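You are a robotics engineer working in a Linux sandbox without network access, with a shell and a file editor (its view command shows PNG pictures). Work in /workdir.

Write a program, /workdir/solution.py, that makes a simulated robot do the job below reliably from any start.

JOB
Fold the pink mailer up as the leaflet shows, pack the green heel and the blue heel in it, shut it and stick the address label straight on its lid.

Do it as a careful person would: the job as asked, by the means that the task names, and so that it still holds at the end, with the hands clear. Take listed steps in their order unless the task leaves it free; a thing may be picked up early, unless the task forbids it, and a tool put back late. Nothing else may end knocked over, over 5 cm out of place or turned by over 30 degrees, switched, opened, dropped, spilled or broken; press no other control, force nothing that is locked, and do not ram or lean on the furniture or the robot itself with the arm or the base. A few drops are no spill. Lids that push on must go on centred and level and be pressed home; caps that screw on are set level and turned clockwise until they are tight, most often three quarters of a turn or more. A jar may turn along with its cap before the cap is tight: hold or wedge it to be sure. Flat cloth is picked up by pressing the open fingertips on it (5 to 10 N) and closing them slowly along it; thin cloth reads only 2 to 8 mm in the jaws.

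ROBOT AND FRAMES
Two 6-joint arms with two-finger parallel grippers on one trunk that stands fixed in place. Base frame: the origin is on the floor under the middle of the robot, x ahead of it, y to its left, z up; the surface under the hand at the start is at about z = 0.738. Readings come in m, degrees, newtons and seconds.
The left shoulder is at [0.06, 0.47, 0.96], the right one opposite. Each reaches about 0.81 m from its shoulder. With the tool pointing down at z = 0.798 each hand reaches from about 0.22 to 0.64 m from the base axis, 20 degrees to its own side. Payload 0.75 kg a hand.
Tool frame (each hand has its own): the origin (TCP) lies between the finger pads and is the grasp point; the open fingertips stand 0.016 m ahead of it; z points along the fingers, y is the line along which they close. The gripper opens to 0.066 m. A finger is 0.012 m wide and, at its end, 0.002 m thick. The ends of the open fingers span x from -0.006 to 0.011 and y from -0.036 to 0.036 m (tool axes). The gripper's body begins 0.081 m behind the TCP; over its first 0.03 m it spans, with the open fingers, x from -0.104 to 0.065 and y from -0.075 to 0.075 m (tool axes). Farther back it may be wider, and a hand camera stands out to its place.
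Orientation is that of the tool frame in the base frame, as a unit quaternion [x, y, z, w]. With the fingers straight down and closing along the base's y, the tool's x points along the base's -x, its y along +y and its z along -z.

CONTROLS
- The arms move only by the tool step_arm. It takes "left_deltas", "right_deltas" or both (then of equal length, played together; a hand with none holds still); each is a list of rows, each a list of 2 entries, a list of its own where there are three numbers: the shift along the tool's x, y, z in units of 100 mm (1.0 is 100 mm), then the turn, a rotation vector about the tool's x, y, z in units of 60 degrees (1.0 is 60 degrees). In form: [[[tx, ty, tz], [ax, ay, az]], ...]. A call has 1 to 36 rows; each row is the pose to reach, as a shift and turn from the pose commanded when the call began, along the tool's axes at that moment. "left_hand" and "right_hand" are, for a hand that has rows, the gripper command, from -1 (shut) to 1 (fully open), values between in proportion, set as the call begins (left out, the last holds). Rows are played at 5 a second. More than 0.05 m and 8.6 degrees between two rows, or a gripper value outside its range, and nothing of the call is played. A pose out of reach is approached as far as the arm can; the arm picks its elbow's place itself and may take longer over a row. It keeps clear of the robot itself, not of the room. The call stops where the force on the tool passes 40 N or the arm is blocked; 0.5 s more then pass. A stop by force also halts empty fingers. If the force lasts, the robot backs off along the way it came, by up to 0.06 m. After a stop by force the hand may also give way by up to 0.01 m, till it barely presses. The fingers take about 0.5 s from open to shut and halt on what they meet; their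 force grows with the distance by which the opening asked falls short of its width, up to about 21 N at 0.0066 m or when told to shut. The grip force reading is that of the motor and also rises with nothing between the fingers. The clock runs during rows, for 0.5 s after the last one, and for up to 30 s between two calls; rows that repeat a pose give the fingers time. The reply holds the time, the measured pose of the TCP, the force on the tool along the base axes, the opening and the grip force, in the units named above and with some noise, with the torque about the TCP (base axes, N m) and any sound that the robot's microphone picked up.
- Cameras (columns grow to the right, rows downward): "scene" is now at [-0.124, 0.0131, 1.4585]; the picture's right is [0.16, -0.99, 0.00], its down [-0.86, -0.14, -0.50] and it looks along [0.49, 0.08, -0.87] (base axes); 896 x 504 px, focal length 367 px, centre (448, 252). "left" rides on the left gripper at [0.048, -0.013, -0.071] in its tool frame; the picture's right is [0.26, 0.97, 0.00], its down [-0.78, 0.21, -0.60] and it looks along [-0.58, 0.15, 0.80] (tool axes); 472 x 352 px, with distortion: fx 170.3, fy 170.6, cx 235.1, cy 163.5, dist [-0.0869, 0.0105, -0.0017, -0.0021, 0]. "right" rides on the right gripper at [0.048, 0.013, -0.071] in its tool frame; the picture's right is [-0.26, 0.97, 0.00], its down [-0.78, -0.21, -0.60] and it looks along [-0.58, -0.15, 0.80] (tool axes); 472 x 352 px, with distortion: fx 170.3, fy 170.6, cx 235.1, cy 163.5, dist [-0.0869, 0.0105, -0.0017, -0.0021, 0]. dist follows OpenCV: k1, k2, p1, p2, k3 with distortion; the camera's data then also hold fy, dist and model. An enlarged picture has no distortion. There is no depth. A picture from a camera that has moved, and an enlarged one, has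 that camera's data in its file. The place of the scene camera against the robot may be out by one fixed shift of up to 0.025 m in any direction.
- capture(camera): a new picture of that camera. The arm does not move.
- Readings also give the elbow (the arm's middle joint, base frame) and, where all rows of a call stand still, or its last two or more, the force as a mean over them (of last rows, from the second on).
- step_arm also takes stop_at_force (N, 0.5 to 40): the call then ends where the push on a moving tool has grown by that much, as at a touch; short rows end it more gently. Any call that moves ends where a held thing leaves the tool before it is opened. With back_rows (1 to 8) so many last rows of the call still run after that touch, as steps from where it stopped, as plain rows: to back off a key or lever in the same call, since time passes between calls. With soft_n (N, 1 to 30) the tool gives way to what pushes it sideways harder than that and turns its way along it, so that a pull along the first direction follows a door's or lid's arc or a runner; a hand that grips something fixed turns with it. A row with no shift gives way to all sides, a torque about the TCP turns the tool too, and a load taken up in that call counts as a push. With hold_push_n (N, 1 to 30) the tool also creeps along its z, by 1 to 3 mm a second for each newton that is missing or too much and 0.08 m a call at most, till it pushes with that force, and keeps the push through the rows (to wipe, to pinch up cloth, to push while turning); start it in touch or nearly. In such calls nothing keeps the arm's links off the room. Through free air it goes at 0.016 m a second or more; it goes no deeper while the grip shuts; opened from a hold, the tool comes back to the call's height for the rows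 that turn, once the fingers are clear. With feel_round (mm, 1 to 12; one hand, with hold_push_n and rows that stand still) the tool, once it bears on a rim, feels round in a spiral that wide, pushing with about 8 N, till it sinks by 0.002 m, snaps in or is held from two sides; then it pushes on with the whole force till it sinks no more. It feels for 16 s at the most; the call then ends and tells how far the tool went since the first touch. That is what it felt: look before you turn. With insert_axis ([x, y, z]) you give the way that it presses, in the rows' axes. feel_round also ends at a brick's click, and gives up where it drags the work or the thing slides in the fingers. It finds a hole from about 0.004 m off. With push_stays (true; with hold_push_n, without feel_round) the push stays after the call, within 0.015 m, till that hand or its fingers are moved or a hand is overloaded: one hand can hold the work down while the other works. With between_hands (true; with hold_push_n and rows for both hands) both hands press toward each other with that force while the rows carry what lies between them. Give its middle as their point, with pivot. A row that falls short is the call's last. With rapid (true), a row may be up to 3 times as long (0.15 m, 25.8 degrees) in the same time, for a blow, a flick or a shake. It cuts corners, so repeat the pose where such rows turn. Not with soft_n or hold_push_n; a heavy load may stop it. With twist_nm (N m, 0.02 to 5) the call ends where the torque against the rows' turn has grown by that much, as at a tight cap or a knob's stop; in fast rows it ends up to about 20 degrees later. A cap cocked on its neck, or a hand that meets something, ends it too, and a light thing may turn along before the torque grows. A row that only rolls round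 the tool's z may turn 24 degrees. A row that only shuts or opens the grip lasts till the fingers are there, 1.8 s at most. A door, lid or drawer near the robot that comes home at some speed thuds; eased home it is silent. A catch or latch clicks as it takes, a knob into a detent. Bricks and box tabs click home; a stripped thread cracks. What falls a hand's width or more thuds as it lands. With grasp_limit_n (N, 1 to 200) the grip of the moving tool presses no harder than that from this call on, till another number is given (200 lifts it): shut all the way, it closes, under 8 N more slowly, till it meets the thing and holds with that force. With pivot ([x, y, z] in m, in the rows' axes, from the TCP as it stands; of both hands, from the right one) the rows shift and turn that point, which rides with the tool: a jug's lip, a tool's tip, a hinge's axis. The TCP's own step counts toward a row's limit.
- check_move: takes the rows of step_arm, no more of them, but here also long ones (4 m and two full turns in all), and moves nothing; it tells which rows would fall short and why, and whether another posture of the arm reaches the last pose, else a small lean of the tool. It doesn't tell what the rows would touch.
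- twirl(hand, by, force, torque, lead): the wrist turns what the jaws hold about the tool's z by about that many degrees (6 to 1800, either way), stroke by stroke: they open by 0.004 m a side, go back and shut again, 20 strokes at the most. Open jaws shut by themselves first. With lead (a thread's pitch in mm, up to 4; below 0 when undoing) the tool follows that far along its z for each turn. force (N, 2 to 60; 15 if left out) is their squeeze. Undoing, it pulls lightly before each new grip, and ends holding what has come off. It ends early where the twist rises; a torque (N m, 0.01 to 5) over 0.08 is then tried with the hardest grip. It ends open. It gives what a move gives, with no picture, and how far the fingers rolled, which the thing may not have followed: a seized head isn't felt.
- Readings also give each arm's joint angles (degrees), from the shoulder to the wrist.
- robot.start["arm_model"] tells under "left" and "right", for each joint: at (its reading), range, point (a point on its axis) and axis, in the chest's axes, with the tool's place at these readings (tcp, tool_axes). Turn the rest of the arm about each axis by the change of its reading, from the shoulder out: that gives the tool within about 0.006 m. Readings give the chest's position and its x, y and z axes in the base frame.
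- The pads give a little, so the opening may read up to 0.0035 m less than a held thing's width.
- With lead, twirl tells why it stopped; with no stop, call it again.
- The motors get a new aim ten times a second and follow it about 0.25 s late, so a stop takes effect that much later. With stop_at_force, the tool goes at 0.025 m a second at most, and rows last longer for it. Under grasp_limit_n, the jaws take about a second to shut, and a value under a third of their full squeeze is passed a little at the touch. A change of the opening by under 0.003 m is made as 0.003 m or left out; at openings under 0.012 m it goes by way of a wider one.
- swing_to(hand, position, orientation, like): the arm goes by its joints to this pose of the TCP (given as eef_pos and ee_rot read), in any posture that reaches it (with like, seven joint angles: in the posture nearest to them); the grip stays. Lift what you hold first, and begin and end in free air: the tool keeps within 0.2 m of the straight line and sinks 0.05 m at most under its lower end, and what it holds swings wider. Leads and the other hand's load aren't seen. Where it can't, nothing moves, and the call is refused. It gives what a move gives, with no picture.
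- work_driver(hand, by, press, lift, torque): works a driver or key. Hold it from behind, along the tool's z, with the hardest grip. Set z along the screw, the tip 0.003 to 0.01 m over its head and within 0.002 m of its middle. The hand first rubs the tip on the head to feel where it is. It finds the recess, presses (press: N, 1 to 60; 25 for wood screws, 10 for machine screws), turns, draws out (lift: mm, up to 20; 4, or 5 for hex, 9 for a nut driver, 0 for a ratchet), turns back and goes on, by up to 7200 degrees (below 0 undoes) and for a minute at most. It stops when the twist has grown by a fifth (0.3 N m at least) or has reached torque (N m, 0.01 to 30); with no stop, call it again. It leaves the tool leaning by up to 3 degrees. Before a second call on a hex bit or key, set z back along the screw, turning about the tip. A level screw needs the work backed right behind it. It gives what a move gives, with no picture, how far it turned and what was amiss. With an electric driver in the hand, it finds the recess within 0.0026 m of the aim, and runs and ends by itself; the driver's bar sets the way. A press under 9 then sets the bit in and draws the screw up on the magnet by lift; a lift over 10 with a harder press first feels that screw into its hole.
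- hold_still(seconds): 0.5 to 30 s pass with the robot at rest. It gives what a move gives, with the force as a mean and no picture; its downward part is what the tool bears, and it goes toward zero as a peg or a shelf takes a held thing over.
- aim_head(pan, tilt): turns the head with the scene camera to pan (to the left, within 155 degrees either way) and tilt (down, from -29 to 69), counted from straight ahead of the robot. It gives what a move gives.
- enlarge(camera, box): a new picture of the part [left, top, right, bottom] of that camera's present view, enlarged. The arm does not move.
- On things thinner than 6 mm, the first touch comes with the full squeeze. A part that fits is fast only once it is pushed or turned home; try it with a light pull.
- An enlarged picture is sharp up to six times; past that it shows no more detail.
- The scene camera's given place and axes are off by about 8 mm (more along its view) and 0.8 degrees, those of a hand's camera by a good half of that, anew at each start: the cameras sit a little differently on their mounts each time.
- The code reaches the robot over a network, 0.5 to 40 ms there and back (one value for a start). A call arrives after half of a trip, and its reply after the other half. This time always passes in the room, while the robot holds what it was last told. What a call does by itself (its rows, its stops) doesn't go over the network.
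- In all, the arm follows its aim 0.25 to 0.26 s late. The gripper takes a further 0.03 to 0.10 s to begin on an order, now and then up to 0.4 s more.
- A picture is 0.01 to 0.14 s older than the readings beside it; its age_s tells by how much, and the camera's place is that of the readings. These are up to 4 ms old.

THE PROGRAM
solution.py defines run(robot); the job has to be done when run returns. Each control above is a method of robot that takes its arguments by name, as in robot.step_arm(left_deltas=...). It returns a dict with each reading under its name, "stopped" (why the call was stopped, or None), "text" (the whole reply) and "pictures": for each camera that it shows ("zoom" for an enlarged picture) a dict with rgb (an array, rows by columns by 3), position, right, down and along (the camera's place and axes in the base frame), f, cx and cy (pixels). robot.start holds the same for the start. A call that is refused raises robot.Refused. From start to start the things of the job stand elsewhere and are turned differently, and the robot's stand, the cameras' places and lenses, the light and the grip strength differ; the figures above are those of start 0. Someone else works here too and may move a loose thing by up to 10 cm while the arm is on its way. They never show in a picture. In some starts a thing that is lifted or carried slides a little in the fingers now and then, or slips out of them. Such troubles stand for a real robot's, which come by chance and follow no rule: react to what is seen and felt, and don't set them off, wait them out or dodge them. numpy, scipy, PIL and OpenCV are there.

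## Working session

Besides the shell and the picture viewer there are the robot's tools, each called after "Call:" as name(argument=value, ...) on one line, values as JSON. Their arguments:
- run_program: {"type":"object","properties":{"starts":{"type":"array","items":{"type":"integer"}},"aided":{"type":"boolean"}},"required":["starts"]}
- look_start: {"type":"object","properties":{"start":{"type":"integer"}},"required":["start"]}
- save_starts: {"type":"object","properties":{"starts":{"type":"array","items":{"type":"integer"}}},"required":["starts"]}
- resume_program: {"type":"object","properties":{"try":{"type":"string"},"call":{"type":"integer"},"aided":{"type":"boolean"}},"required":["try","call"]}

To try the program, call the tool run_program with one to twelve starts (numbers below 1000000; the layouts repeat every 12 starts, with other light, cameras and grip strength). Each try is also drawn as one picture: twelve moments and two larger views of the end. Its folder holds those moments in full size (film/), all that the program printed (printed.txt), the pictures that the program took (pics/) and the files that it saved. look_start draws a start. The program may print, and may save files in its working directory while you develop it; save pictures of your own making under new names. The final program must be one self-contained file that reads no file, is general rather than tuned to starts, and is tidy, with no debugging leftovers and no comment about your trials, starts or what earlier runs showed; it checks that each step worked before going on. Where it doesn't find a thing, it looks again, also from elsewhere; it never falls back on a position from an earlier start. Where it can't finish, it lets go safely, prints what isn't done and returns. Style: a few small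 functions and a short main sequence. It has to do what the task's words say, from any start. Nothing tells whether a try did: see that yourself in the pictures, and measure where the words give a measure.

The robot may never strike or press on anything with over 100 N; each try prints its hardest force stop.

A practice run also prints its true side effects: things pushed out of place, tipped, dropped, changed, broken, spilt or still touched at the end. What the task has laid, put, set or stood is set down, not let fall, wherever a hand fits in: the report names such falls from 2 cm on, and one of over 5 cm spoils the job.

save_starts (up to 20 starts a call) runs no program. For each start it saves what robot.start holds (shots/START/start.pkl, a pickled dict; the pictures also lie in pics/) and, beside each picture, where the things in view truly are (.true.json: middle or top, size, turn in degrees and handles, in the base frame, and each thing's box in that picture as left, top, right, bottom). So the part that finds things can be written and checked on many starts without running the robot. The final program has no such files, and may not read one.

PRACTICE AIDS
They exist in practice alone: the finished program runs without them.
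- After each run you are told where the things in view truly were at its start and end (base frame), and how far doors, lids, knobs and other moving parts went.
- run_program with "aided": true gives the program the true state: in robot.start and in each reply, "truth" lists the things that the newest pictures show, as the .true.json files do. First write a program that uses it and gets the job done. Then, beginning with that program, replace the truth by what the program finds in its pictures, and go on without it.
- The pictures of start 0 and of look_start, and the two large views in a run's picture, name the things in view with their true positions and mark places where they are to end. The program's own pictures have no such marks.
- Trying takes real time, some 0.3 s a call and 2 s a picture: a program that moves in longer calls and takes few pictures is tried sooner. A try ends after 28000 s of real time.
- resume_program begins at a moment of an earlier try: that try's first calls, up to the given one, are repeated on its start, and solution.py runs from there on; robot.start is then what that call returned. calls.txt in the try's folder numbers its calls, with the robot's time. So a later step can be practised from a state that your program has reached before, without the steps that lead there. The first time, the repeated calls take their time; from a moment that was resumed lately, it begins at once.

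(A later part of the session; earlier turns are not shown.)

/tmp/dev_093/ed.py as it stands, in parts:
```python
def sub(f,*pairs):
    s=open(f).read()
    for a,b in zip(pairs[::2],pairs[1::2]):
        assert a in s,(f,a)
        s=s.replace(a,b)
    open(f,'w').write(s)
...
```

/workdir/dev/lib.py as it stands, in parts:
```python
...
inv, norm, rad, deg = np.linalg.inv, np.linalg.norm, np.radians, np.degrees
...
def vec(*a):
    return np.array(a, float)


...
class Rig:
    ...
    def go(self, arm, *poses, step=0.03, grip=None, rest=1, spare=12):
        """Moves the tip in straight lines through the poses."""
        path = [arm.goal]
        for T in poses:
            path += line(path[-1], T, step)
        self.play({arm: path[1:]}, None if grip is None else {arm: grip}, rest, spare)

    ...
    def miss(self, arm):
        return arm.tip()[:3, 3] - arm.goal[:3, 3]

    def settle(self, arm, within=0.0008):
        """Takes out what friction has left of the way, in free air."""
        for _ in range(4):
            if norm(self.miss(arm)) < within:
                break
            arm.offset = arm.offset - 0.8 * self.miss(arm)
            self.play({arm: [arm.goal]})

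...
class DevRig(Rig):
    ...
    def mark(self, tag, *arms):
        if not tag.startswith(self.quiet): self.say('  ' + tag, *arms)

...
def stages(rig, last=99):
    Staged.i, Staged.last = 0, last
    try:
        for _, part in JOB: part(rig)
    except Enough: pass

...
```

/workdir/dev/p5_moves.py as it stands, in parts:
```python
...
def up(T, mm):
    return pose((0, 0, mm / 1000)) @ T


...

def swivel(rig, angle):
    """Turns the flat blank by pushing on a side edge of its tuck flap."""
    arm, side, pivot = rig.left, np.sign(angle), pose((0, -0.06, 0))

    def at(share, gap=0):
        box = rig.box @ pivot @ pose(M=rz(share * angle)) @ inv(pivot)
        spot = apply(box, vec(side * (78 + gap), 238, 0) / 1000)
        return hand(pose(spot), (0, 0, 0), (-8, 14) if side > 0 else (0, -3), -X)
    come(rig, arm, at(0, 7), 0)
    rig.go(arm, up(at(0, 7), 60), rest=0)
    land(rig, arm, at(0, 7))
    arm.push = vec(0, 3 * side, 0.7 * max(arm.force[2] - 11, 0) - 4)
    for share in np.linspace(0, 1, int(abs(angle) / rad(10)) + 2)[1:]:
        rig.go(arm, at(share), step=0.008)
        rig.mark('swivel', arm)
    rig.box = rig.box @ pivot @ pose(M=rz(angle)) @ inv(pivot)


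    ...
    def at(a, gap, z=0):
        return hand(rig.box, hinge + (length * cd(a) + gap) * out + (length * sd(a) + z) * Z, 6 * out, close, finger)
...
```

```bash
cd /workdir/dev; cat d_dev.py x_common.py e7.py build.py; sed -n 140,210p p5_moves.py
```

```text
# ---------------------------------------------------------------- DEV
import pickle, base64, zlib, time
np.set_printoptions(precision=1, suppress=True, linewidth=200)
_print = print


def print(*a):
    with open('log.txt', 'a') as f:
        _print(*a, file=f)


def ints(v): return '(' + ','.join(str(int(round(x))) for x in v) + ')'


NAMES = ['front wall', 'back wall', 'lid', 'tuck flap'] + [s + ' ' + n for s in ('left', 'right') for n in ('front ear', 'back ear', 'outer wall', 'wall top', 'inner wall', 'lid wing')]
SHORT = ['F', 'B', 'L', 'T'] + [s + n for s in 'lr' for n in ('fe', 'be', 'o', 't', 'i', 'w')]
KEYS = [('front', 0), ('back', 0), ('lid', 0), ('tuck', 0)] + [(k, s) for s in (-1, 1) for k in ('front ear', 'back ear', 'outer', 'top', 'inner', 'wing')]
PIV = {'': (0, 0), ' front wall': (0, -54), ' back wall': (0, 54), ' right outer wall': (88.3, 0), ' left outer wall': (-88.3, 0)}
CEN = {' front wall': (0, -84), ' lid': (0, 167.6), ' right outer wall': (118.75, 0), ' left outer wall': (-118.75, 0), ' right inner wall': (185, 0), ' left inner wall': (-185, 0), ' back wall': (0, 84.65)}


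def things(reply): return {t['name']: t for t in reply.get('truth') or []}


def true_box(reply):
    tr = things(reply)
    if 'pink mailer' not in tr:
        if 'pink mailer lid' in tr and tr['pink mailer lid']['now'] > 85 and 'pink mailer front wall' in tr:
            w = tr['pink mailer front wall']
            return flat_pose(*w['pivot'][:2], rad(tr['pink mailer lid'].get('yaw', -90)), w['pivot'][2]) @ pose((0, .054, 0)) if 0 else None
        return None
    m = tr['pink mailer']
    pairs = [(v, tr['pink mailer' + k].get('pivot', m['centre'])[:2]) for k, v in PIV.items() if 'pink mailer' + k in tr]
    pairs += [(v, tr['pink mailer' + k]['centre'][:2]) for k, v in CEN.items() if 'pink mailer' + k in tr and abs(tr['pink mailer' + k]['centre'][2] - m['centre'][2]) < .0015 and abs(tr['pink mailer' + k]['now']) < 2]
    A, B = np.array(pairs, float).transpose(1, 0, 2)
    x = least_squares(lambda x: np.r_[(A @ rz(x[2])[:2, :2].T + x[:2] - B * 1000).ravel(), deg(x[2]) - m['yaw']], vec(*m['centre'][:2], rad(m['yaw']) / 1000) * 1000).x
    return flat_pose(x[0] / 1000, x[1] / 1000, x[2], m['centre'][2] - 0.0015)


def true_angles(reply):
    tr = {k.replace('pink mailer ', ''): t for k, t in things(reply).items()}
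    ang = {k: tr[n]['now'] for n, k in zip(NAMES, KEYS) if n in tr}
    if 'lid' not in tr and 'right lid wing' in tr and 'pink mailer' in tr and tr['right lid wing']['now'] > 30:
        w = tr['right lid wing']; c = apply(inv(true_box(reply)), vec(*w['centre'])) * 1000
        ang[LID] = deg(np.arctan2(55 - c[1], c[2] - 62.8) - np.arctan2(23.2 * np.sin(rad(w['now'])), 53))
    return ang


def off3(E): return f"{E[0, 3] * 1000:.1f} {E[1, 3] * 1000:.1f} {deg(yaw_of(E)):.1f}"


class DevRig(Rig):
    log = []
    stage, gauge, quiet, seen_q, n = 0, None, (), [], 0
    expected, looks = {}, 0
    trust = 'eyes'          # or 'truth'

    @property
    def fake(self): return type(self.robot._r).__name__ == 'Fake'

    def trace(self, plans, reply):
        DevRig.clock = reply.get("clock", 0)
        self.log.append(({a.name: (a.q.copy(), a.aim.copy(), a.way.copy(), a.command.copy(), a.offset.copy(), a.force.copy()) for a in plans}))
        for l in reply['text'].split('\n'):
            if l and not l.startswith(('left_', 'right_', 'chest', 'head', 'clock', 'right joints', 'left joints', 'stops so')):
                print('   !', l[:150])
        b = self.true()
        if b is not None:
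            last = getattr(DevRig, 'last', b)
            if not near(b, last, 4, 2): print(f'   ~ box moved {off3(inv(last) @ b)} call {self.robot.count}', *[a.name[0] + ints(self.fingertip(a)) for a in plans])
            DevRig.last = b

    def true(self):
        b = true_box(self.reply)
        if b is None or self.gauge is None: return None
        b = self.gauge @ b
        b[2, 3] = self.table
        return b

    def say(self, tag, *arms):
        s = tag
        B = np.eye(4) if self.box is None else inv(self.box)
        for a in arms:
            s += f' | {a.name[0]} {ints(apply(B, a.tip()[:3, 3]) * 1000)} m{ints(B[:3, :3] @ self.miss(a) * 1000)} F{ints(B[:3, :3] @ a.force)} w{a.width * 1000:.1f} g{getattr(a, "squeeze", 0)}'
        ang = true_angles(self.reply)
        s += ' | ' + ' '.join(f"{n}{ang[k]:.0f}" for n, k in zip(SHORT, KEYS) if k in ang and abs(ang[k]) > 1.6 and (n in "LT" or abs(ang[k] - 90) > 2.6))
        if self.true() is not None:
            tilt = things(self.reply)['pink mailer']['tilt']
            s += f" | off {off3(B @ self.true())}" + (f" t{tilt}" if tilt else '')
        print(s)

    def run(self, routes, grips=None, rest=1):
        for a, r in routes.items(): DevRig.seen_q += [(a.name[0], *deg(q)) for q in r]
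        if self.fake: self.robot._r.check(routes, grips)
        super().run(routes, grips, rest)

    def joints_report(self, tag):
        for n in 'lr':
            Q = np.array([q[1:] for q in DevRig.seen_q if q[0] == n])
            if len(Q): print('#', tag, n, 'q3>%.0f |q4|<%.0f q5 %.0f..%.0f q6 %.0f..%.0f q2<%.0f' % (Q[:, 2].min(), abs(Q[:, 3]).max(), Q[:, 4].min(), Q[:, 4].max(), Q[:, 5].min(), Q[:, 5].max(), Q[:, 1].max()))
        DevRig.seen_q = []

    def mark(self, tag, *arms):
        if not tag.startswith(self.quiet): self.say('  ' + tag, *arms)

    def keep(self, tag, view, **more):
        DevRig.n += 1
        cv2.imwrite(f's{DevRig.n:03d}_{tag.replace(" ", "_")}.png', view.rgb[..., ::-1].astype(np.uint8))
        pickle.dump(dict(camera=view.camera, f=view.f, centre=view.centre, truth=self.reply.get('truth'), gauge=self.gauge, true=self.true(), stage=self.stage, **more),
                    open(f's{DevRig.n:03d}_{tag.replace(" ", "_")}.pkl', 'wb'))

    def scene(self, points):
        view = super().scene(points)
        if not self.fake: self.keep(f'st{self.stage}', view, box=self.box, angles=dict(self.angles), expected=self.expected)
        return view

    def from_hand(self, arm):
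        view = super().from_hand(arm)
        if not self.fake and self.stage: self.keep(f'st{self.stage}_{arm.name}', view, box=self.box, angles=dict(self.angles), expected=self.expected)
        return view

    def track(self, view, box, angles, doubtful):
        if self.fake: return box, angles, 1
        t = time.process_time()
        b, a, cover = track(view, box, angles, doubtful)
        tb, ta = self.true(), true_angles(self.reply)
        print(f' look s{DevRig.n} {time.process_time() - t:.0f}s cover {cover:.2f} moved {off3(inv(box) @ b)}', '' if tb is None else 'err ' + off3(inv(tb) @ b),
              ' '.join(f"{n}{a.get(k, 0):.0f}" + (f"/{ta[k]:.0f}" if k in ta and abs(ta[k] - a.get(k, 0)) > 4 else '') for n, k in zip(SHORT, KEYS)
                       if k in doubtful or (k in ta and abs(ta[k] - a.get(k, 0)) > 6)))
        if self.trust == 'truth':
            return (b if tb is None else tb), {k: ta.get(k, angles[k]) for k in angles}, 1
        return b, a, cover

    def passed(self, what):
        if what == 'survey' and true_box(self.reply) is not None:
            self.gauge = self.box @ inv(true_box(self.reply))
            print('gauge', off3(inv(true_box(self.reply)) @ self.box), f'z {self.gauge[2, 3] * 1000:.1f}')
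        if what == 'survey': self.table = self.box[2, 3]; cv2.imwrite('backdrop.png', self.backdrop.rgb[..., ::-1].astype(np.uint8))
        if self.fake: self.joints_report(what)
        print(f'== {self.stage} {what} ok, call {self.robot.count}, t {getattr(DevRig, "clock", 0):.0f}')

    def again(self, what):
        if what != 'placing the mailer': print('AGAIN', what)

    def shot(self, tag, *arms):
        if not self.fake: self.scene(BENCH)
        self.say(f'  {tag} s{DevRig.n}', *arms)

    def save(self, name):
        state = {k: v for k, v in self.__dict__.items() if k not in ('robot', 'reply', 'arms', 'squeezed')}
        self.eye.rgb = None
        state['backdrop'] = {'_obj': 'View', **self.backdrop.__dict__, 'rgb': cv2.imencode('.jpg', self.backdrop.rgb.astype(np.uint8), [1, 97])[1]}
        pickle.dump(zlib.compress(pickle.dumps({k: ({'_obj': type(v).__name__, **v.__dict__} if hasattr(v, '__dict__') else v) for k, v in state.items()})), open(f'state_{name}.pkl', 'wb'))
        open('states.txt', 'a').write(f'STATE {name} after call {self.robot.count}\n')

    def load(self):
        for k, v in pickle.loads(zlib.decompress(base64.b64decode(STATE))).items():
            if isinstance(v, dict) and '_obj' in v:
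                o = globals()[v['_obj']].__new__(globals()[v['_obj']])
                o.__dict__.update({a: b for a, b in v.items() if a != '_obj'})
                v = o
            setattr(self, k, v)
        self.arms = (self.left, self.right)
        self.backdrop.rgb = np.float32(cv2.imdecode(self.backdrop.rgb, 1))
        cv2.imwrite('backdrop.png', self.backdrop.rgb[..., ::-1].astype(np.uint8))
        if self.fake: self.robot._r.attach(self)


class Counted:
    def __init__(self, robot, count=0):
        self._r, self.count, self.start, self.Refused = robot, count, robot.start, robot.Refused

    def __getattr__(self, k):
        f = getattr(self._r, k)

        def call(**kw):
            self.count += 1
            return f(**kw)
        return call


_look = look


def look(rig, expected={}):
    if Staged.i < rig.stage: return
    DevRig.expected = expected
    DevRig.looks += 1
    _look(rig, expected)


def guarded(body):
    def run(robot):
        rig = DevRig(Counted(robot, COUNT))
        if STATE: rig.load()
        try:
            body(rig, *rig.arms)
        except (Failed, robot.Refused) as e:
            print('FAILED', e)
            if rig.fake: raise
            if rig.box is not None: rig.shot('failed', *rig.arms)
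        pickle.dump(rig.log, open('log.pkl', 'wb'))
    return run


class Enough(BaseException): pass


def staged(f):
    def g(rig, *a, **k):
        if Staged.i == rig.stage:
            if rig.stage > Staged.last: raise Enough
            n = DevRig.looks
            f(rig, *a, **k)
            if DevRig.looks > n + 1 and a[0] != 'place the mailer': print('AGAIN x', DevRig.looks - n, a[0]) if not (a[0][:4] in ('lock', 'crea') and DevRig.looks == n + 2) else 0
            rig.passed(a[0] if a else 'survey')
            rig.stage += 1
            rig.save(rig.stage)
        Staged.i += 1
    return g


class Staged: i, last = 99, 99
attempt, survey = staged(attempt), staged(survey)


def stages(rig, last=99):
    Staged.i, Staged.last = 0, last
    try:
        for _, part in JOB: part(rig)
    except Enough: pass

def Bv(rig, *v): return rig.box[:3, :3] @ vec(*v)
def onpanel(rig, A, finger, name):
    b = rig.true()
    if b is None: b = rig.box
    return apply(inv(folded({**rig.angles, **true_angles(rig.reply)})[name]), apply(inv(b) @ A.tip(), vec(0, finger * A.width / 2, 0)) * 1000)

@guarded
def run(rig, L, R):
    rig.quiet=('sight',)
    stages(rig, 12)
"""build.py exp.py [run_dir state_name]: concatenates the parts into ../solution.py"""
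import sys, glob, base64, pickle, re, os
os.chdir(os.path.dirname(os.path.abspath(__file__)))
src=''.join(open(f).read() for f in sorted(glob.glob('p[0-9]*_*.py'),key=lambda f:f.split('_')[0].ljust(4,'0')))+open('d_dev.py').read()+open('x_common.py').read()
if len(sys.argv)>2:
    run=sys.argv[2]
    n=re.findall(rf'STATE {sys.argv[3]} after call (\d+)',open(f'../runs/{run}/states.txt').read())[-1]
    src+=f"\nSTATE={base64.b64encode(pickle.load(open(f'../runs/{run}/state_{sys.argv[3]}.pkl','rb')))!r}\nCOUNT={n}\n"
    print('resume',run,'call',n)
else: src+="\nSTATE=None\nCOUNT=0\n"
open('lib.py','w').write(src)
open('../solution.py','w').write(src+open(sys.argv[1]).read())
    """Lifts a flat flap by the friction of one fingertip that the gripper presses against its edge."""
    finger, holder, way = np.sign(close @ out), rig.other(arm), rig.box[:3, :3] @ out

    def at(a, gap, z=0):
        return hand(rig.box, hinge + (length * cd(a) + gap) * out + (length * sd(a) + z) * Z, 6 * out, close, finger)
    come(rig, arm, at(0, 4), OPEN)
    rig.go(arm, at(0, 10, 90), at(0, 10, 20), rest=0)
    land(rig, arm, at(0, 5))
    arm.push, holder.push[:2] = -2 * Z - 1.4 * force * way, 1.4 * force * way[:2]
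    rig.play({arm: [at(0, 1.5)], holder: [holder.goal]})
    rig.grip(arm, 0, force=force)
    rig.mark('edge', *rig.arms)
    reached = 0
    for a in range(6, angle + 12, 6):
        arm.push = -1.4 * force * (way * cd(a) + Z * sd(a))
        rig.go(arm, at(a, 1.5), step=0.002, rest=0)
        rig.mark(f'arc{a}', arm)
        if arm.width < 0.003 or arm.squeeze < 0.5:
            break
        reached = deg(np.arcsin(min(rig.fingertip(arm, finger)[2] / length, 1)))
        if reached > angle:
            break
    arm.push, holder.push[:2] = np.zeros(3), 0
    rig.play({arm: line(arm.goal, at(0, 6, length * sd(reached) + 5), 0.006), holder: [holder.goal]},
             {arm: OPEN / 1000})


def behind(hinge, out, length, a):
    """Where a fingertip stands to push a flap from behind at angle a."""
    if a < 90:
        depth = np.interp(a, (40, 90), (20, 10))
        outward = (length + 1.5) * cd(a) + 1.5 * sd(a) - 0.3 * depth * cd(a)
        return hinge + outward * out + max(length * sd(a) - depth, 5) * Z
    return hinge + ((length - 10) * cd(a) + 1.5 * sd(a)) * out + ((length - 10) * sd(a) + 1.5 - 1.5 * cd(a)) * Z


def pinch(rig, arm, least=0.5):
    """Shuts the fingers, and checks that they hold at least so many millimetres."""
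    rig.grip(arm, 0)
    rig.mark('pinch', arm)
    if arm.width < least / 1000:
        raise Failed(f'the {arm.name} fingers came up empty')


def grip_tuck(rig):
    """Slips a finger under the lifted tuck flap, stands the flap up and pinches it."""
    arm, hinge = rig.left, vec(50, 220, 0)
    path = [hinge + (0, 60, 40), hinge + (0, 60, 3.5), hinge + (0, 49, 3.5)]
    path += [behind(hinge, Y, 54, a) for a in range(18, 80, 10)]
    path = [hand(rig.box, p, (0, 12), -Y, -1) for p in path]
    come(rig, arm, path[0], OPEN)
    rig.go(arm, up(path[0], 30))
    rig.go(arm, *path[:2], step=0.008)
    rig.settle(arm, 0.0015)
    rig.go(arm, *path[2:], step=0.008)
    rig.go(arm, hand(rig.box, hinge + (0, 32 * cd(78), 32 * sd(78)), (0, 12), -Y), grip=0, step=0.011)
    pinch(rig, arm)


def tuck_pose(rig, floor, back, tuck):
    """The pinch on the tuck flap at these angles of the floor (about its front crease), the back wall and the flap."""
    places = folded({FRONT: floor, BACK: back, TUCK: tuck})
    p = apply(inv(places[FRONT]), apply(places[TUCK], vec(50, 252, 1.5)) + places[BACK][:3, 1])
    return hand(rig.box, p, (0, 90 - floor - back - tuck), rz(rad(-0.7 * max(back - 105, 0))) @ -Y)


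def carry_tuck(rig, stages):
    rig.go(rig.left, *[tuck_pose(rig, *stage) for stage in stages], step=0.012)
    rig.mark('carry', rig.left)
```

```bash
cd /workdir/dev; cat p6_job.py; cat ed.py; cat final.py
```

```text
# ---------------------------------------------------------------- folding

def station(rig, x, y):
    """A place for the mailer at which both hands reach what they have to."""
    return flat_pose(x, y, -np.pi / 2, rig.box[2, 3])


def near(A, B, mm=8, degrees=4):
    return norm((A - B)[:2, 3]) < mm / 1000 and abs(yaw_of(inv(A) @ B)) < rad(degrees)


def lift_tuck(rig):
    hold(rig, rig.right, 26, 126, 39, 30)
    prise(rig, rig.left, vec(16, 220, 0), Y, 54, -Y, 45, 10)


def crack_walls(rig):
    """With the tuck flap as a handle, bends the back wall up, then tips the floor up against the front wall."""
    left, right = rig.arms
    if rig.angles.get(BACK, 0) < 35:
        hold(rig, right, 141, 36, 30, 24, 30)
        grip_tuck(rig)
        carry_tuck(rig, [(0, 5, 73), (0, 15, 66), (0, 30, 55), (0, 45, 42), (0, 62, 30), (0, 75, 20), (0, 90, 10),
                         (0, 105, 0), (0, 120, -10), (0, 134, -20),
                         (0, 110, 5), (0, 90, 20), (0, 75, 30), (0, 64, 33)])
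        leave(rig, right)
    else:
        T = tuck_pose(rig, 0, rig.angles[BACK], 15)
        come(rig, left, T @ pose((0, 0, -0.07)), OPEN)
        rig.go(left, T @ pose((0, 0, -0.07)), T)
        pinch(rig, left)
    rig.box = station(rig, 0.356, 0.175)
    carry_tuck(rig, [(0, 60, 33)])
    look(rig, {BACK: 56})
    hold(rig, right, 60, -76, 28, 26, 24)
    carry_tuck(rig, [(10, 62, 30), (20, 62, 25), (35, 62, 15), (54, 62, 5), (35, 62, 15), (20, 62, 25)])
    lift_off(rig, right, 50)
    carry_tuck(rig, [(10, 62, 35), (0, 62, 45)])
    leave(rig, right)
    rig.grip(left, OPEN / 1000)
    rig.go(left, up(left.goal, 50))


def hold_side(rig, arm):
    hold(rig, arm, arm.side * 168, 0, 18, 30)


def raise_back(rig):
    hold_side(rig, rig.right)
    flatten_back(rig)


def turn_back_ear(rig, arm):
    hold_side(rig, rig.other(arm))
    if rig.angles[BACK] < 82:
        right_back(rig, arm)
    fold_back_ear(rig, arm)


def raise_front(rig):
    hold_side(rig, rig.right)
    flatten_front(rig)


def turn_front_ear(rig, arm):
    hold_side(rig, rig.other(arm))
    fold_front_ear(rig, arm)
    let_go(rig, arm)


def grip_tray(rig, arm):
    """The left hand takes the front wall, the right one the finished right wall."""
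    T = hand(rig.box, (-40, -52, 33), (-16, -3), -Y) if arm is rig.left else hand(rig.box, (85, -15, 14), (0, 0), X)
    come(rig, arm, T, 36)
    rig.go(arm, up(T, 70))
    rig.go(arm, T, step=0.015)
    pinch(rig, arm)


def shut_side(rig, arm):
    holder, place = rig.other(arm), station(rig, *((0.335, 0.115) if arm is rig.right else (0.395, 0.085)))
    grip_tray(rig, holder)
    if rig.angles.get(('outer', arm.side), 0) < 20:
        start_side(rig, arm, station(rig, 0.36, 0.19) if arm is rig.right else place)
    if rig.box is not place:
        carry_tray(rig, holder, up(rig.box, 12))
        set_down(rig, holder, place)
    if arm is rig.right:
        right_back(rig, arm)
    rig.go(arm, aside(rig, arm, arm.goal))
    look(rig, {('outer', arm.side): 35, BACK: 88})
    fold_side(rig, arm)
    seat_side(rig, arm)
    leave(rig, arm)


# ---------------------------------------------------------------- heels

PARKING = [(0.36, 0.5), (0.46, 0.5), (0.5, 0.41), (0.28, 0.51)]


def find_heel(rig, colour):
    return seek(rig, rig.left, f'the {colour} heel', partial(heels_in, colour=colour, table=rig.box[2, 3]))


def heel_grasp(arm, heel):
    """The handiest grasp, across the heel's width if the gripper then clears the robot, the leaflet and the wall."""
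    def cost(T):
        rail, block = apply(T, np.array([(0, -0.08, -0.1), (0, 0.08, -0.1)])), apply(T, vec(-0.11, 0, -0.12))
        x, y, _ = np.vstack([rail, block]).max(0)
        cramped = max(0, 0.2 - rail[:, 0].min()) + max(0, x - 0.58) + max(0, y - 0.6)
        return 200 * cramped + 3 * abs(T[:3, 1] @ heel[:3, 0]) + abs(arm.posture(T)[5] + 1)
    return min((hand(heel @ pose(M=rz(k * np.pi / 2)), (0, 0, 7), (0, -7), X) for k in range(4)), key=cost)


def take_heel(rig, colour):
    """Picks a heel up, after a look from close by to see that it is still there."""
    arm, heel = rig.left, find_heel(rig, colour)
    for _ in range(4):
        rig.travel(arm, up(heel_grasp(arm, heel), 110), OPEN / 1000)
        rig.go(arm, up(arm.goal, -65), rest=2)
        seen = heels_in(rig.from_hand(arm), colour, rig.box[2, 3])
        rig.mark(f'heel seen {[np.round((T - heel)[:2, 3] * 1000) for T in seen]}')
        if seen and near(seen[0], heel, 12, 360):
            break
        rig.travel(arm, rest_pose(arm))
        heel = find_heel(rig, colour)
    grasp = heel_grasp(arm, seen[0] if seen else heel)
    rig.travel(arm, up(grasp, 25))
    rig.settle(arm, 0.0015)
    rig.go(arm, grasp, step=0.008)
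    pinch(rig, arm, 40)
    rig.go(arm, up(grasp, 30), step=0.01)


def put_heel(rig, T):
    """Lowers the heel until it rests on something, and lets it go."""
    arm = rig.left
    for height in (22, 13, 6, 0):
        rig.go(arm, up(T, height), step=0.01 if height > 20 else 0.004)
        if rig.miss(arm)[2] > 0.004:
            break
    rig.mark('placed', arm)
    rig.grip(arm, arm.width + 0.009)
    rig.go(arm, up(T, 40), step=0.015)


def put_heel_aside(rig):
    T = aside(rig, rig.left, rig.left.goal)
    rig.go(rig.left, up(rig.left.goal, 70), T)
    put_heel(rig, up(T, 7 - 1000 * (T - rig.box)[2, 3]))


def parked(rig, colour):
    """Whether a heel lies clear of where the mailer is folded."""
    x, y, _ = find_heel(rig, colour)[:3, 3]
    return y > 0.47 or (y > 0.38 and x > 0.48)


def park_heel(rig, colour):
    other = [T for name in COLOURS if name != colour for T in heels_in(rig.scene(TABLE), name, rig.box[2, 3])]
    spot = next(p for p in PARKING if all(norm(T[:2, 3] - p) > 0.085 for T in other))
    take_heel(rig, colour)
    T = heel_grasp(rig.left, flat_pose(*spot, 0, rig.box[2, 3]))
    rig.travel(rig.left, up(T, 40))
    put_heel(rig, T)
    rig.travel(rig.left, rest_pose(rig.left))


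def pack_heel(rig, colour, x):
    arm = rig.left
    take_heel(rig, colour)
    T = hand(rig.box, (x, -5, 10), (0, -7), X)
    over = pose(-0.008 * rig.box[:3, 1]) @ up(T, 80)
    outside = pose(aside(rig, arm, over)[:3, 3] - 0.06 * Z, rz(rad(25)) @ over[:3, :3])
    rig.travel(arm, up(outside, -45))
    rig.go(arm, outside, over, up(T, 40))
    put_heel(rig, T)
    rig.go(arm, over, outside)
    rig.travel(arm, rest_pose(arm))


def packed(rig, colour):
    """Whether a heel shows inside the walls."""
    view = rig.scene(region(rig.box, (-100, 100), (-60, 60), (0, 60)))
    points = view.on_level(np.argwhere(coloured(view, colour))[:, ::-1], rig.box[2, 3] + 0.022)
    inside = (abs(apply(inv(rig.box), points)[:, :2]) < (0.079, 0.052)).all(1).sum()
    return inside * (norm((view.camera - rig.box)[:3, 3]) * 1000 / view.f) ** 2 > 400


# ---------------------------------------------------------------- the label

def corner(label, bend, back=0):
    """The pinch on the label's near right corner, bent up by so many degrees."""
    M = axes(vec(-1, 1, 0), -Z)
    return label @ pose((vec(0, -11.7, 0) - back * M[:, 2]) / 1000, rx(rad(-bend))) @ pose((0.032, -0.01, 0), M)


def label_place(rig):
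    return rig.box @ pose((0.012, 0, 0.0625), rx(rad(2)))


def peel_label(rig):
    """Pinches the corner that hangs over the feeder, and peels the label off from there."""
    def find(view):
        return (T for T in labels_in(view, rig.box[2, 3] + 0.0755) if not near(T, rig.box, 120, 360))
    arm = rig.right
    rig.travel(arm, rest_pose(arm))
    label = seek(rig, arm, 'the label', find)
    rig.travel(arm, up(corner(label, 30, 32), 100), 0.028)
    rig.go(arm, up(corner(label, 30, 32), 30))
    seen = next(find(rig.scene(TABLE)), label)
    rig.mark(f'label seen {seen is not label and np.round((seen - label)[:2, 3] * 1000)}')
    if not near(seen, label):
        raise Failed('the label has been moved')
    rig.go(arm, up(corner(label, 30, 26), -2))
    rig.settle(arm, 0.001)
    rig.go(arm, up(corner(label, 30), -2), step=0.006)
    rig.settle(arm, 0.001)
    rig.go(arm, corner(label, 30), grip=0, rest=3)
    for x, z, roll in ((31, 8, 24), (27, 21, 30), (27, 32, 30), (27, 70, 0)):
        peeled = label @ pose((x / 1000, 0, z / 1000), ry(rad(-roll))) @ pose((-0.032, 0, 0))
        rig.go(arm, corner(peeled, 30), step=0.004)
        rig.mark('peel', arm)
        if rig.miss(arm)[2] < -0.012:
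            rig.go(arm, corner(label, 30), corner(label, 30, 32), grip=0.024, step=0.004)
            raise Failed('the label does not peel')
    if any(near(T, label) for T in find(rig.scene(TABLE))):
        raise Failed('the label is still on the feeder')


def dab(rig, arm, x, y, width):
    """Presses the label down with both fingertips."""
    T = hand(label_place(rig), (x, y, 3), (35 * arm.side, 0), Y)
    arm.push = np.zeros(3)
    rig.go(arm, up(arm.goal, 12), step=0.012)
    rig.go(arm, up(T, 14), up(T, 6), grip=width / 1000, step=0.012, rest=0)
    arm.push = -8 * Z
    rig.go(arm, T, step=0.003, rest=3)
    rig.mark('dab', arm)


def lid_picture(rig):
    return rig.scene(region(label_place(rig), (-90, 80), (-55, 55), (0, 10)))


def labelled(rig):
    return any(near(T, label_place(rig), 25, 8) for T in labels_in(lid_picture(rig), label_place(rig)[2, 3]))


def stick_label(rig):
    """The right hand lays the label on the lid and squares it; the left one presses it down."""
    left, right = rig.arms
    peel_label(rig)

    def held(place, tilt, height=0):
        return corner(up(place, height) @ pose((0, 0.035, 0), rx(rad(-tilt))) @ pose((0, -0.035, 0)), 34 - tilt)
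    place = up(label_place(rig), 2)
    rig.go(right, held(place, 34, 60), held(place, 34, 20))
    rig.go(right, *[held(place, tilt) for tilt in (34, 18, 4)], step=0.005)
    rig.settle(right)
    seen = held_label(lid_picture(rig), place)
    rig.mark(f'laid {seen is not place and off3(inv(place) @ seen)}', right)
    if not near(seen, place, 6, 2.5):
        rig.go(right, place @ inv(seen) @ right.goal, step=0.004)
    come(rig, left, hand(place, (0, 0, 0), (-35, 0), Y), 24)
    rig.go(left, hand(place, (-30, 12, 40), (-35, 0), Y))
    for x, y, width in ((-8, 12, 24), (-28, 0, 46), (-28, 0, 0), (0, 12, 24)):
        dab(rig, left, x, y, width)
    rig.go(right, right.goal @ pose((0, -0.004, 0)), grip=0.008, rest=3)
    rig.go(right, right.goal @ pose((0, 0, -0.035)), step=0.003)
    leave(rig, right)
    for width, x in product((8, 48), (-28, -8, 12, 32)):
        dab(rig, left, x, 0, width)


# ---------------------------------------------------------------- the job

def tried(rig, step):
    """Runs a step, and tells whether it went through."""
    try:
        step(rig)
    except (Failed, ValueError, rig.robot.Refused) as trouble:
        print(f'Trouble: {trouble}')
        rig.halt()
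        return False
    return True


def hands_off(rig):
    """Sets down a heel that is still held, and takes both hands off the mailer."""
    if rig.box is None:
        return
    if rig.left.squeeze > 3 and rig.left.width > 0.035:
        tried(rig, put_heel_aside)
    for arm in 2 * rig.arms:
        tried(rig, partial(leave, arm=arm))


def attempt(rig, what, step, expected={}, spare=18, done=None, tries=3):
    """Repeats a step till it is seen to be done: by default, till the expected creases lack less than spare degrees."""
    while not (done() if done else all(rig.angles.get(name, 0) > angle - spare for name, angle in expected.items())):
        if not tries:
            raise Failed(f'could not {what}')
        tries -= 1
        tried(rig, step)
        hands_off(rig)
        look(rig, expected)


def bring(rig, x, y, step, mm, degrees):
    place = station(rig, x, y)
    attempt(rig, 'place the mailer', partial(step, target=place),
            done=lambda: near(rig.box, place, mm, degrees), tries=10)


def prepare(rig):
    if not any(tried(rig, partial(survey, pan=pan, tilt=tilt)) for pan, tilt in ((10, 55), (18, 58), (2, 52))):
        raise Failed('could not find the blank')
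    for colour in COLOURS:
        attempt(rig, f'move the {colour} heel aside', partial(park_heel, colour=colour),
                done=partial(parked, rig, colour), tries=5)
    look(rig)
    bring(rig, 0.245, 0.13, place_blank, 8, 4)


def fold_tray(rig):
    attempt(rig, 'lift the tuck flap', lift_tuck, {TUCK: 17}, 7, tries=6)
    attempt(rig, 'crease the walls', crack_walls, {FRONT: 18, BACK: 55}, 8)
    bring(rig, 0.365, 0.173, partial(drag, spot=(0, -20, 3.5)), 7, 15)
    attempt(rig, 'raise the back wall', raise_back, {BACK: 89, ('back ear', -1): -18, ('back ear', 1): -18},
            done=lambda: rig.angles[BACK] > 75)
    for arm in rig.arms:
        attempt(rig, f'turn the {arm.name} back ear in', partial(turn_back_ear, arm=arm),
                {('back ear', arm.side): 80, BACK: 70})
    attempt(rig, 'raise the front wall', raise_front, {FRONT: 82, ('front ear', -1): -8, ('front ear', 1): -8},
            done=lambda: rig.angles[FRONT] > 75)
    for arm in rig.arms[::-1]:
        attempt(rig, f'turn the {arm.name} front ear in', partial(turn_front_ear, arm=arm),
                {('front ear', arm.side): 90, FRONT: 80}, done=lambda: arm in rig.squeezed)
    for arm in rig.arms[::-1]:
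        attempt(rig, f'lock the {arm.name} side', partial(shut_side, arm=arm),
                {(kind, arm.side): 90 for kind in ('outer', 'top', 'inner')})
        rig.angles.update({(kind, arm.side): 90 for kind in list(SIDE_PANELS)[:5]
                           if rig.angles.get(('inner', arm.side), 0) > 70})


def pack(rig):
    for colour, x in zip(COLOURS, (28, -28)):
        attempt(rig, f'pack the {colour} heel', partial(pack_heel, colour=colour, x=x),
                done=partial(packed, rig, colour), tries=5)


def shut(rig):
    attempt(rig, "tuck the lid's wings in", tuck_wings, {LID: 50, ('wing', -1): 86, ('wing', 1): 86},
            done=lambda: rig.angles.get(LID, 0) + rig.angles[TUCK] / 3 > 44)
    attempt(rig, 'shut the lid', shut_lid, {LID: 91, TUCK: 89}, 8, tries=4)


def add_label(rig):
    bring(rig, 0.405, 0.085, partial(drag, spot=(0, 0, 62.5)), 15, 25)
    attempt(rig, 'stick the label on', stick_label, done=partial(labelled, rig))


JOB = [('laying the blank ready', prepare), ('folding the mailer', fold_tray), ('packing the heels', pack),
       ('shutting the mailer', shut), ('labelling it', add_label)]


def run(robot):
    rig = Rig(robot)
    for k, (_, part) in enumerate(JOB):
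        if not tried(rig, part):
            hands_off(rig)
            print('Not done: ' + ', '.join(what for what, _ in JOB[k:]))
            return
def sub(f,*pairs):
    s=open(f).read()
    for a,b in zip(pairs[::2],pairs[1::2]):
        assert a in s,(f,a)
        s=s.replace(a,b)
    open(f,'w').write(s)
def cut(f,a,b,new):
    s=open(f).read(); i=s.index(a); j=s.index(b,i+1) if b else len(s)
    open(f,'w').write(s[:i]+new+s[j:])
"""Builds the tidy ../solution.py from the parts."""
import glob, os, re, ast
os.chdir(os.path.dirname(os.path.abspath(__file__)))
s=''.join(open(f).read() for f in sorted(glob.glob('p[0-9]*_*.py'),key=lambda f:f.split('_')[0].ljust(4,'0')))
s=re.sub(r'^ *(rig\.(mark|shot)\(|self\.trace\(|patches\.misfits).*\n','',s,flags=re.M)
for a,b in [("    def trace(self, plans, reply):\n        pass\n\n",""),("rig.track(","track("),(" {deg(q).round()}'","'"),
  ("        self.reply = reply\n",""),("robot.start.get('pictures', {})","robot.start['pictures']"),
  ("        self.reply = self.robot.enlarge(camera=camera, box=[int(b) for b in box])\n        return View(self.reply['pictures']['zoom'])","        return View(self.robot.enlarge(camera=camera, box=[int(b) for b in box])['pictures']['zoom'])")]:
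    assert a in s,a
    s=s.replace(a,b)
ast.parse(s); assert not re.search(r'truth|\.mark|\.reply\b',s)
names=re.findall(r'def (\w+)',s)+re.findall(r'^([A-Z_]+) =',s,re.M)
print('unused:',[n for n in names if len(re.findall(rf'\b{n}\b',s))<2],'lines',s.count('\n'),'longest',max(map(len,s.split('\n'))))
open('../solution.py','w').write(s)
```

```bash
cd /workdir/dev; python3 - <<'E'
from ed import *
sub('p5_moves.py',"""    arm.push = vec(0, 3 * side, 0.7 * max(arm.force[2] - 11, 0) - 4)
    for share in np.linspace(0, 1, int(abs(angle) / rad(10)) + 2)[1:]:
        rig.go(arm, at(share), step=0.008)
""","""    height = skim(rig, arm) if side < 0 and arm.force[2] > 9 else 0
    arm.push = vec(0, 3 * side, 0 if height else -4)
    for share in np.linspace(0, 1, int(abs(angle) / rad(10)) + 2)[1:]:
        rig.go(arm, up(at(share), height), step=0.005)
""",
'''def swivel(rig, angle):''','''def skim(rig, arm):
    """Lifts a fingertip just clear of the table, on which it jams when pushed outward. Gives its rise in mm."""
    T, height = arm.goal, 1000 * rig.miss(arm)[2] + 0.6
    arm.push, arm.offset[2] = np.zeros(3), 0
    rig.go(arm, up(T, height + 3))
    rig.settle(arm)
    rig.go(arm, up(T, height), step=0.002, rest=2)
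    rig.mark('skim', arm)
    return height


def swivel(rig, angle):''')
E
cat > e8.py <<'E'

@guarded
def run(rig, L, R):
    rig.quiet=('sight',)
    stages(rig, 3)
E
python3 build.py e8.py 130_start105 3
```

```text
resume 130_start105 call 70
```

Call:
resume_program(try="130_start105", call=70, aided=true)

```text
start 105: the program ran to its end; ended at 207 s after 54 calls; force stops 0; side effects: none; picture: runs/131_start105/film.png
truly, at the start (base frame, m): pink mailer middle [0.273, 0.095, 0.748], turned -54.0 degrees; green heel middle [0.329, 0.494, 0.756], turned 84.0 degrees; pink mailer inside top [0.276, 0.098, 0.749], turned -54.0 degrees; blue heel middle [0.386, 0.374, 0.756], turned 122.0 degrees; address label middle [0.488, -0.182, 0.822], turned -100.0 degrees; pink mailer right outer wall middle [0.343, -0.001, 0.748], turned to -0.0 degrees (shut 90.0, open 0.0); pink mailer right wall top middle [0.363, -0.028, 0.748], turned to 0.0 degrees (shut 90.0, open 0.0); pink mailer right inner wall middle [0.382, -0.055, 0.748], turned to 0.0 degrees (shut 90.0, open 0.0); pink mailer right back ear middle [0.404, 0.056, 0.748], turned to 0.0 degrees (shut 90.0, open 0.0); pink mailer right front ear middle [0.27, -0.041, 0.748], turned to -0.0 degrees (shut 90.0, open 0.0); pink mailer back wall middle [0.342, 0.145, 0.748], turned to -0.0 degrees (shut 90.0, open 0.0); pink mailer front wall middle [0.205, 0.046, 0.748], turned to 0.0 degrees (shut 90.0, open 0.0); pink mailer right lid wing middle [0.467, 0.114, 0.748], turned to 0.0 degrees (shut 90.0, open 0.0); pink mailer lid middle [0.409, 0.194, 0.748], turned to -0.0 degrees (shut 90.0, open 0.0); pink mailer left outer wall middle [0.203, 0.192, 0.748], turned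 to -0.0 degrees (shut 90.0, open 0.0); pink mailer left back ear middle [0.276, 0.232, 0.748], turned to 0.0 degrees (shut 90.0, open 0.0)
truly, at the end (base frame, m): pink mailer middle [0.242, 0.127, 0.748], turned -89.0 degrees; green heel middle [0.329, 0.494, 0.756], turned 84.0 degrees; pink mailer inside top [0.246, 0.127, 0.749], turned -89.0 degrees; blue heel middle [0.457, 0.501, 0.756], turned -180.0 degrees; address label middle [0.488, -0.182, 0.822], turned -100.0 degrees; pink mailer left inner wall middle [0.24, 0.313, 0.748], turned to 0.0 degrees (shut 90.0, open 0.0); pink mailer left wall top middle [0.241, 0.28, 0.748], turned to 0.0 degrees (shut 90.0, open 0.0); pink mailer left back ear middle [0.324, 0.237, 0.748], turned to 0.0 degrees (shut 90.0, open 0.0); pink mailer left outer wall middle [0.241, 0.246, 0.748], turned to 0.0 degrees (shut 90.0, open 0.0); pink mailer left lid wing middle [0.409, 0.229, 0.748], turned to 0.0 degrees (shut 90.0, open 0.0); pink mailer back wall middle [0.327, 0.128, 0.748], turned to -0.0 degrees (shut 90.0, open 0.0); medium bare heel middle [0.267, -0.385, 0.756], turned 74.0 degrees; large bare heel middle [0.372, -0.379, 0.757], turned -71.0 degrees; long divider middle [0.387, -0.453, 0.763], turned 4.0 degrees; pink mailer lid middle [0.41, 0.129, 0.748], turned to 0.0 degrees (shut 90.0, open 0.0); long divider middle [0.388, -0.483, 0.763], turned 4.0 degrees
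truly, parts that move: pink mailer right outer wall turns from 90 (shut) to 0 (open) degrees: -0 at the start, -0 to -0 on the way, 0 at the end; pink mailer right wall top turns from 90 (shut) to 0 (open) degrees: 0 at the start, 0 to 0 on the way, -0 at the end; pink mailer right inner wall turns from 90 (shut) to 0 (open) degrees: 0 at the start, 0 to 0 on the way, 0 at the end; pink mailer right back ear turns from 90 (shut) to 0 (open) degrees: 0 at the start, 0 to 0.1 on the way, 0.1 at the end; pink mailer right front ear turns from 90 (shut) to 0 (open) degrees: -0 at the start, -0 to -0 on the way, -0 at the end; pink mailer back wall turns from 90 (shut) to 0 (open) degrees: -0 at the start, -0 to -0 on the way, -0 at the end; pink mailer front wall turns from 90 (shut) to 0 (open) degrees: 0 at the start, 0 to 0 on the way, 0 at the end; pink mailer right lid wing turns from 90 (shut) to 0 (open) degrees: 0 at the start, 0 to 0.1 on the way, 0.1 at the end
```

```bash
cd /workdir; cat $(ls -dt runs/*/ | head -1)log.txt | cut -c1-150
```

```text
 look s1 0s cover 1.00 moved 0.0 0.0 -0.0 err 0.0 0.0 -0.0 
   ~ box moved -19.5 7.2 0.5 call 80 l(-31,81,4)
  leg | l (-31,81,4) m(-2,2,1) F(7,0,3) w66.0 g0.0 |  | off -19.0 7.3 0.6
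   ~ box moved -21.6 6.2 0.5 call 85 l(-58,89,4)
  leg | l (-58,89,4) m(-1,1,0) F(11,-1,11) w66.0 g0.6 |  | off -41.4 13.7 1.1
 look s2 0s cover 1.00 moved 14.0 -4.0 1.0 err 0.3 -0.0 -0.2 
  landed3 | l (-86,238,2) m(-1,0,2) F(-2,0,17) w0.0 g25.6 |  | off -0.3 0.0 0.2
  skim | l (-86,238,2) m(-1,0,-1) F(1,0,5) w0.0 g26.0 |  | off -0.3 0.0 0.2
   ~ box moved 12.7 -3.2 -9.2 call 102 l(-27,244,2)
  swivel | l (-27,244,2) m(2,-2,0) F(-9,-3,5) w0.0 g26.0 |  | off 12.4 -3.1 -9.0
   ~ box moved 11.2 -2.5 -9.3 call 103 l(24,244,2)
  swivel | l (24,244,2) m(3,-3,0) F(-7,-3,2) w0.0 g26.0 |  | off 23.1 -7.3 -18.3
   ~ box moved 10.5 -2.8 -9.1 call 104 l(73,236,2)
  swivel | l (73,236,2) m(4,-4,0) F(-7,-2,2) w0.0 g26.5 |  | off 32.1 -13.3 -27.4
   ~ box moved 9.7 -2.7 -9.3 call 105 l(121,220,3)
  swivel | l (121,220,3) m(4,-5,1) F(-9,-2,1) w0.0 g25.7 |  | off 39.4 -20.1 -36.7
 look s3 0s cover 1.00 moved 7.0 -4.5 0.0 err -0.6 -0.1 -0.2 
   ~ box moved -18.1 -13.4 0.6 call 117 l(-20,55,4)
  leg | l (-20,55,4) m(-3,-2,1) F(7,6,3) w66.0 g0.1 |  | off -16.2 -12.7 0.8
   ~ box moved -15.1 -10.3 0.0 call 122 l(-36,43,4)
  leg | l (-36,43,4) m(-1,-1,1) F(9,6,12) w66.0 g0.0 |  | off -31.3 -23.8 0.8
 look s4 0s cover 1.00 moved 3.0 2.0 0.5 err -0.4 0.5 -0.2 
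== 3 place the mailer ok, call 124, t 207
```

```bash
cd /workdir/dev; grep -E "landed. . l \(-8.,2" ../runs/1[1-3]*/log.txt | cut -c1-100; python3 build.py e8.py
```

```text
../runs/111_start60/log.txt:  landed9 | l (-80,241,2) m(5,3,2) F(-1,0,3) w0.0 g23.5 | 
../runs/111_start61/log.txt:  landed3 | l (-85,238,1) m(0,0,1) F(-4,-5,4) w0.0 g25.1 | 
../runs/111_start65/log.txt:  landed3 | l (-83,240,1) m(2,2,1) F(-2,-3,2) w0.0 g25.2 | 
../runs/111_start66/log.txt:  landed3 | l (-84,239,1) m(1,1,1) F(-4,-2,5) w0.0 g16.3 | 
../runs/111_start67/log.txt:  landed3 | l (-87,237,1) m(-2,-1,1) F(-1,-2,8) w0.0 g25.6 | 
../runs/111_start68/log.txt:  landed5 | l (-84,241,1) m(1,3,1) F(-1,-1,2) w0.0 g18.6 | 
../runs/111_start69/log.txt:  landed9 | l (-83,239,1) m(2,1,1) F(-3,0,10) w0.0 g21.3 | 
../runs/113_start72/log.txt:  landed3 | l (-86,238,1) m(-1,0,1) F(-1,-1,7) w0.0 g22.6 |  | off -0.2 
../runs/127_start92/log.txt:  landed3 | l (-85,238,1) m(0,0,1) F(-1,-2,7) w0.0 g25.8 |  | off 0.8 -1
../runs/127_start93/log.txt:  landed3 | l (-86,237,2) m(-1,-1,2) F(-1,-1,17) w0.0 g25.7 |  | off -1.
../runs/127_start93/log.txt:  landed5 | l (-86,236,2) m(-1,-2,2) F(-2,-1,21) w0.0 g0.0 |  | off -1.0
../runs/130_start101/log.txt:  landed3 | l (-86,236,1) m(-1,-2,1) F(-4,-1,8) w0.0 g17.3 |  | off 0.2
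../runs/130_start102/log.txt:  landed3 | l (-87,238,1) m(-2,0,1) F(-2,-1,8) w0.0 g24.6 |  | off -0.8
../runs/130_start103/log.txt:  landed9 | l (-84,240,2) m(1,2,2) F(-4,-4,10) w0.0 g21.5 |  | off -0.5
../runs/130_start104/log.txt:  landed3 | l (-86,238,1) m(-1,0,1) F(-3,-3,5) w0.0 g25.6 |  | off 0.9 
../runs/130_start105/log.txt:  landed9 | l (-81,240,2) m(4,2,2) F(-3,-1,15) w0.0 g26.1 |  | off -0.2
../runs/130_start105/log.txt:  landed9 | l (-88,238,2) m(-3,0,2) F(-2,-1,12) w0.0 g0.2 |  | off -0.7
../runs/130_start105/log.txt:  landed3 | l (-86,238,2) m(-1,0,2) F(-3,-3,15) w0.0 g0.0 |  | off -0.3
../runs/130_start96/log.txt:  landed9 | l (-83,239,2) m(2,1,2) F(-5,-5,10) w0.0 g25.7 |  | off -0.6 
../runs/130_start97/log.txt:  landed5 | l (-81,239,1) m(4,1,1) F(-2,-1,2) w0.0 g16.6 |  | off -0.2 -
../runs/131_start105/log.txt:  landed3 | l (-86,238,2) m(-1,0,2) F(-2,0,17) w0.0 g25.6 |  | off -0.3
```

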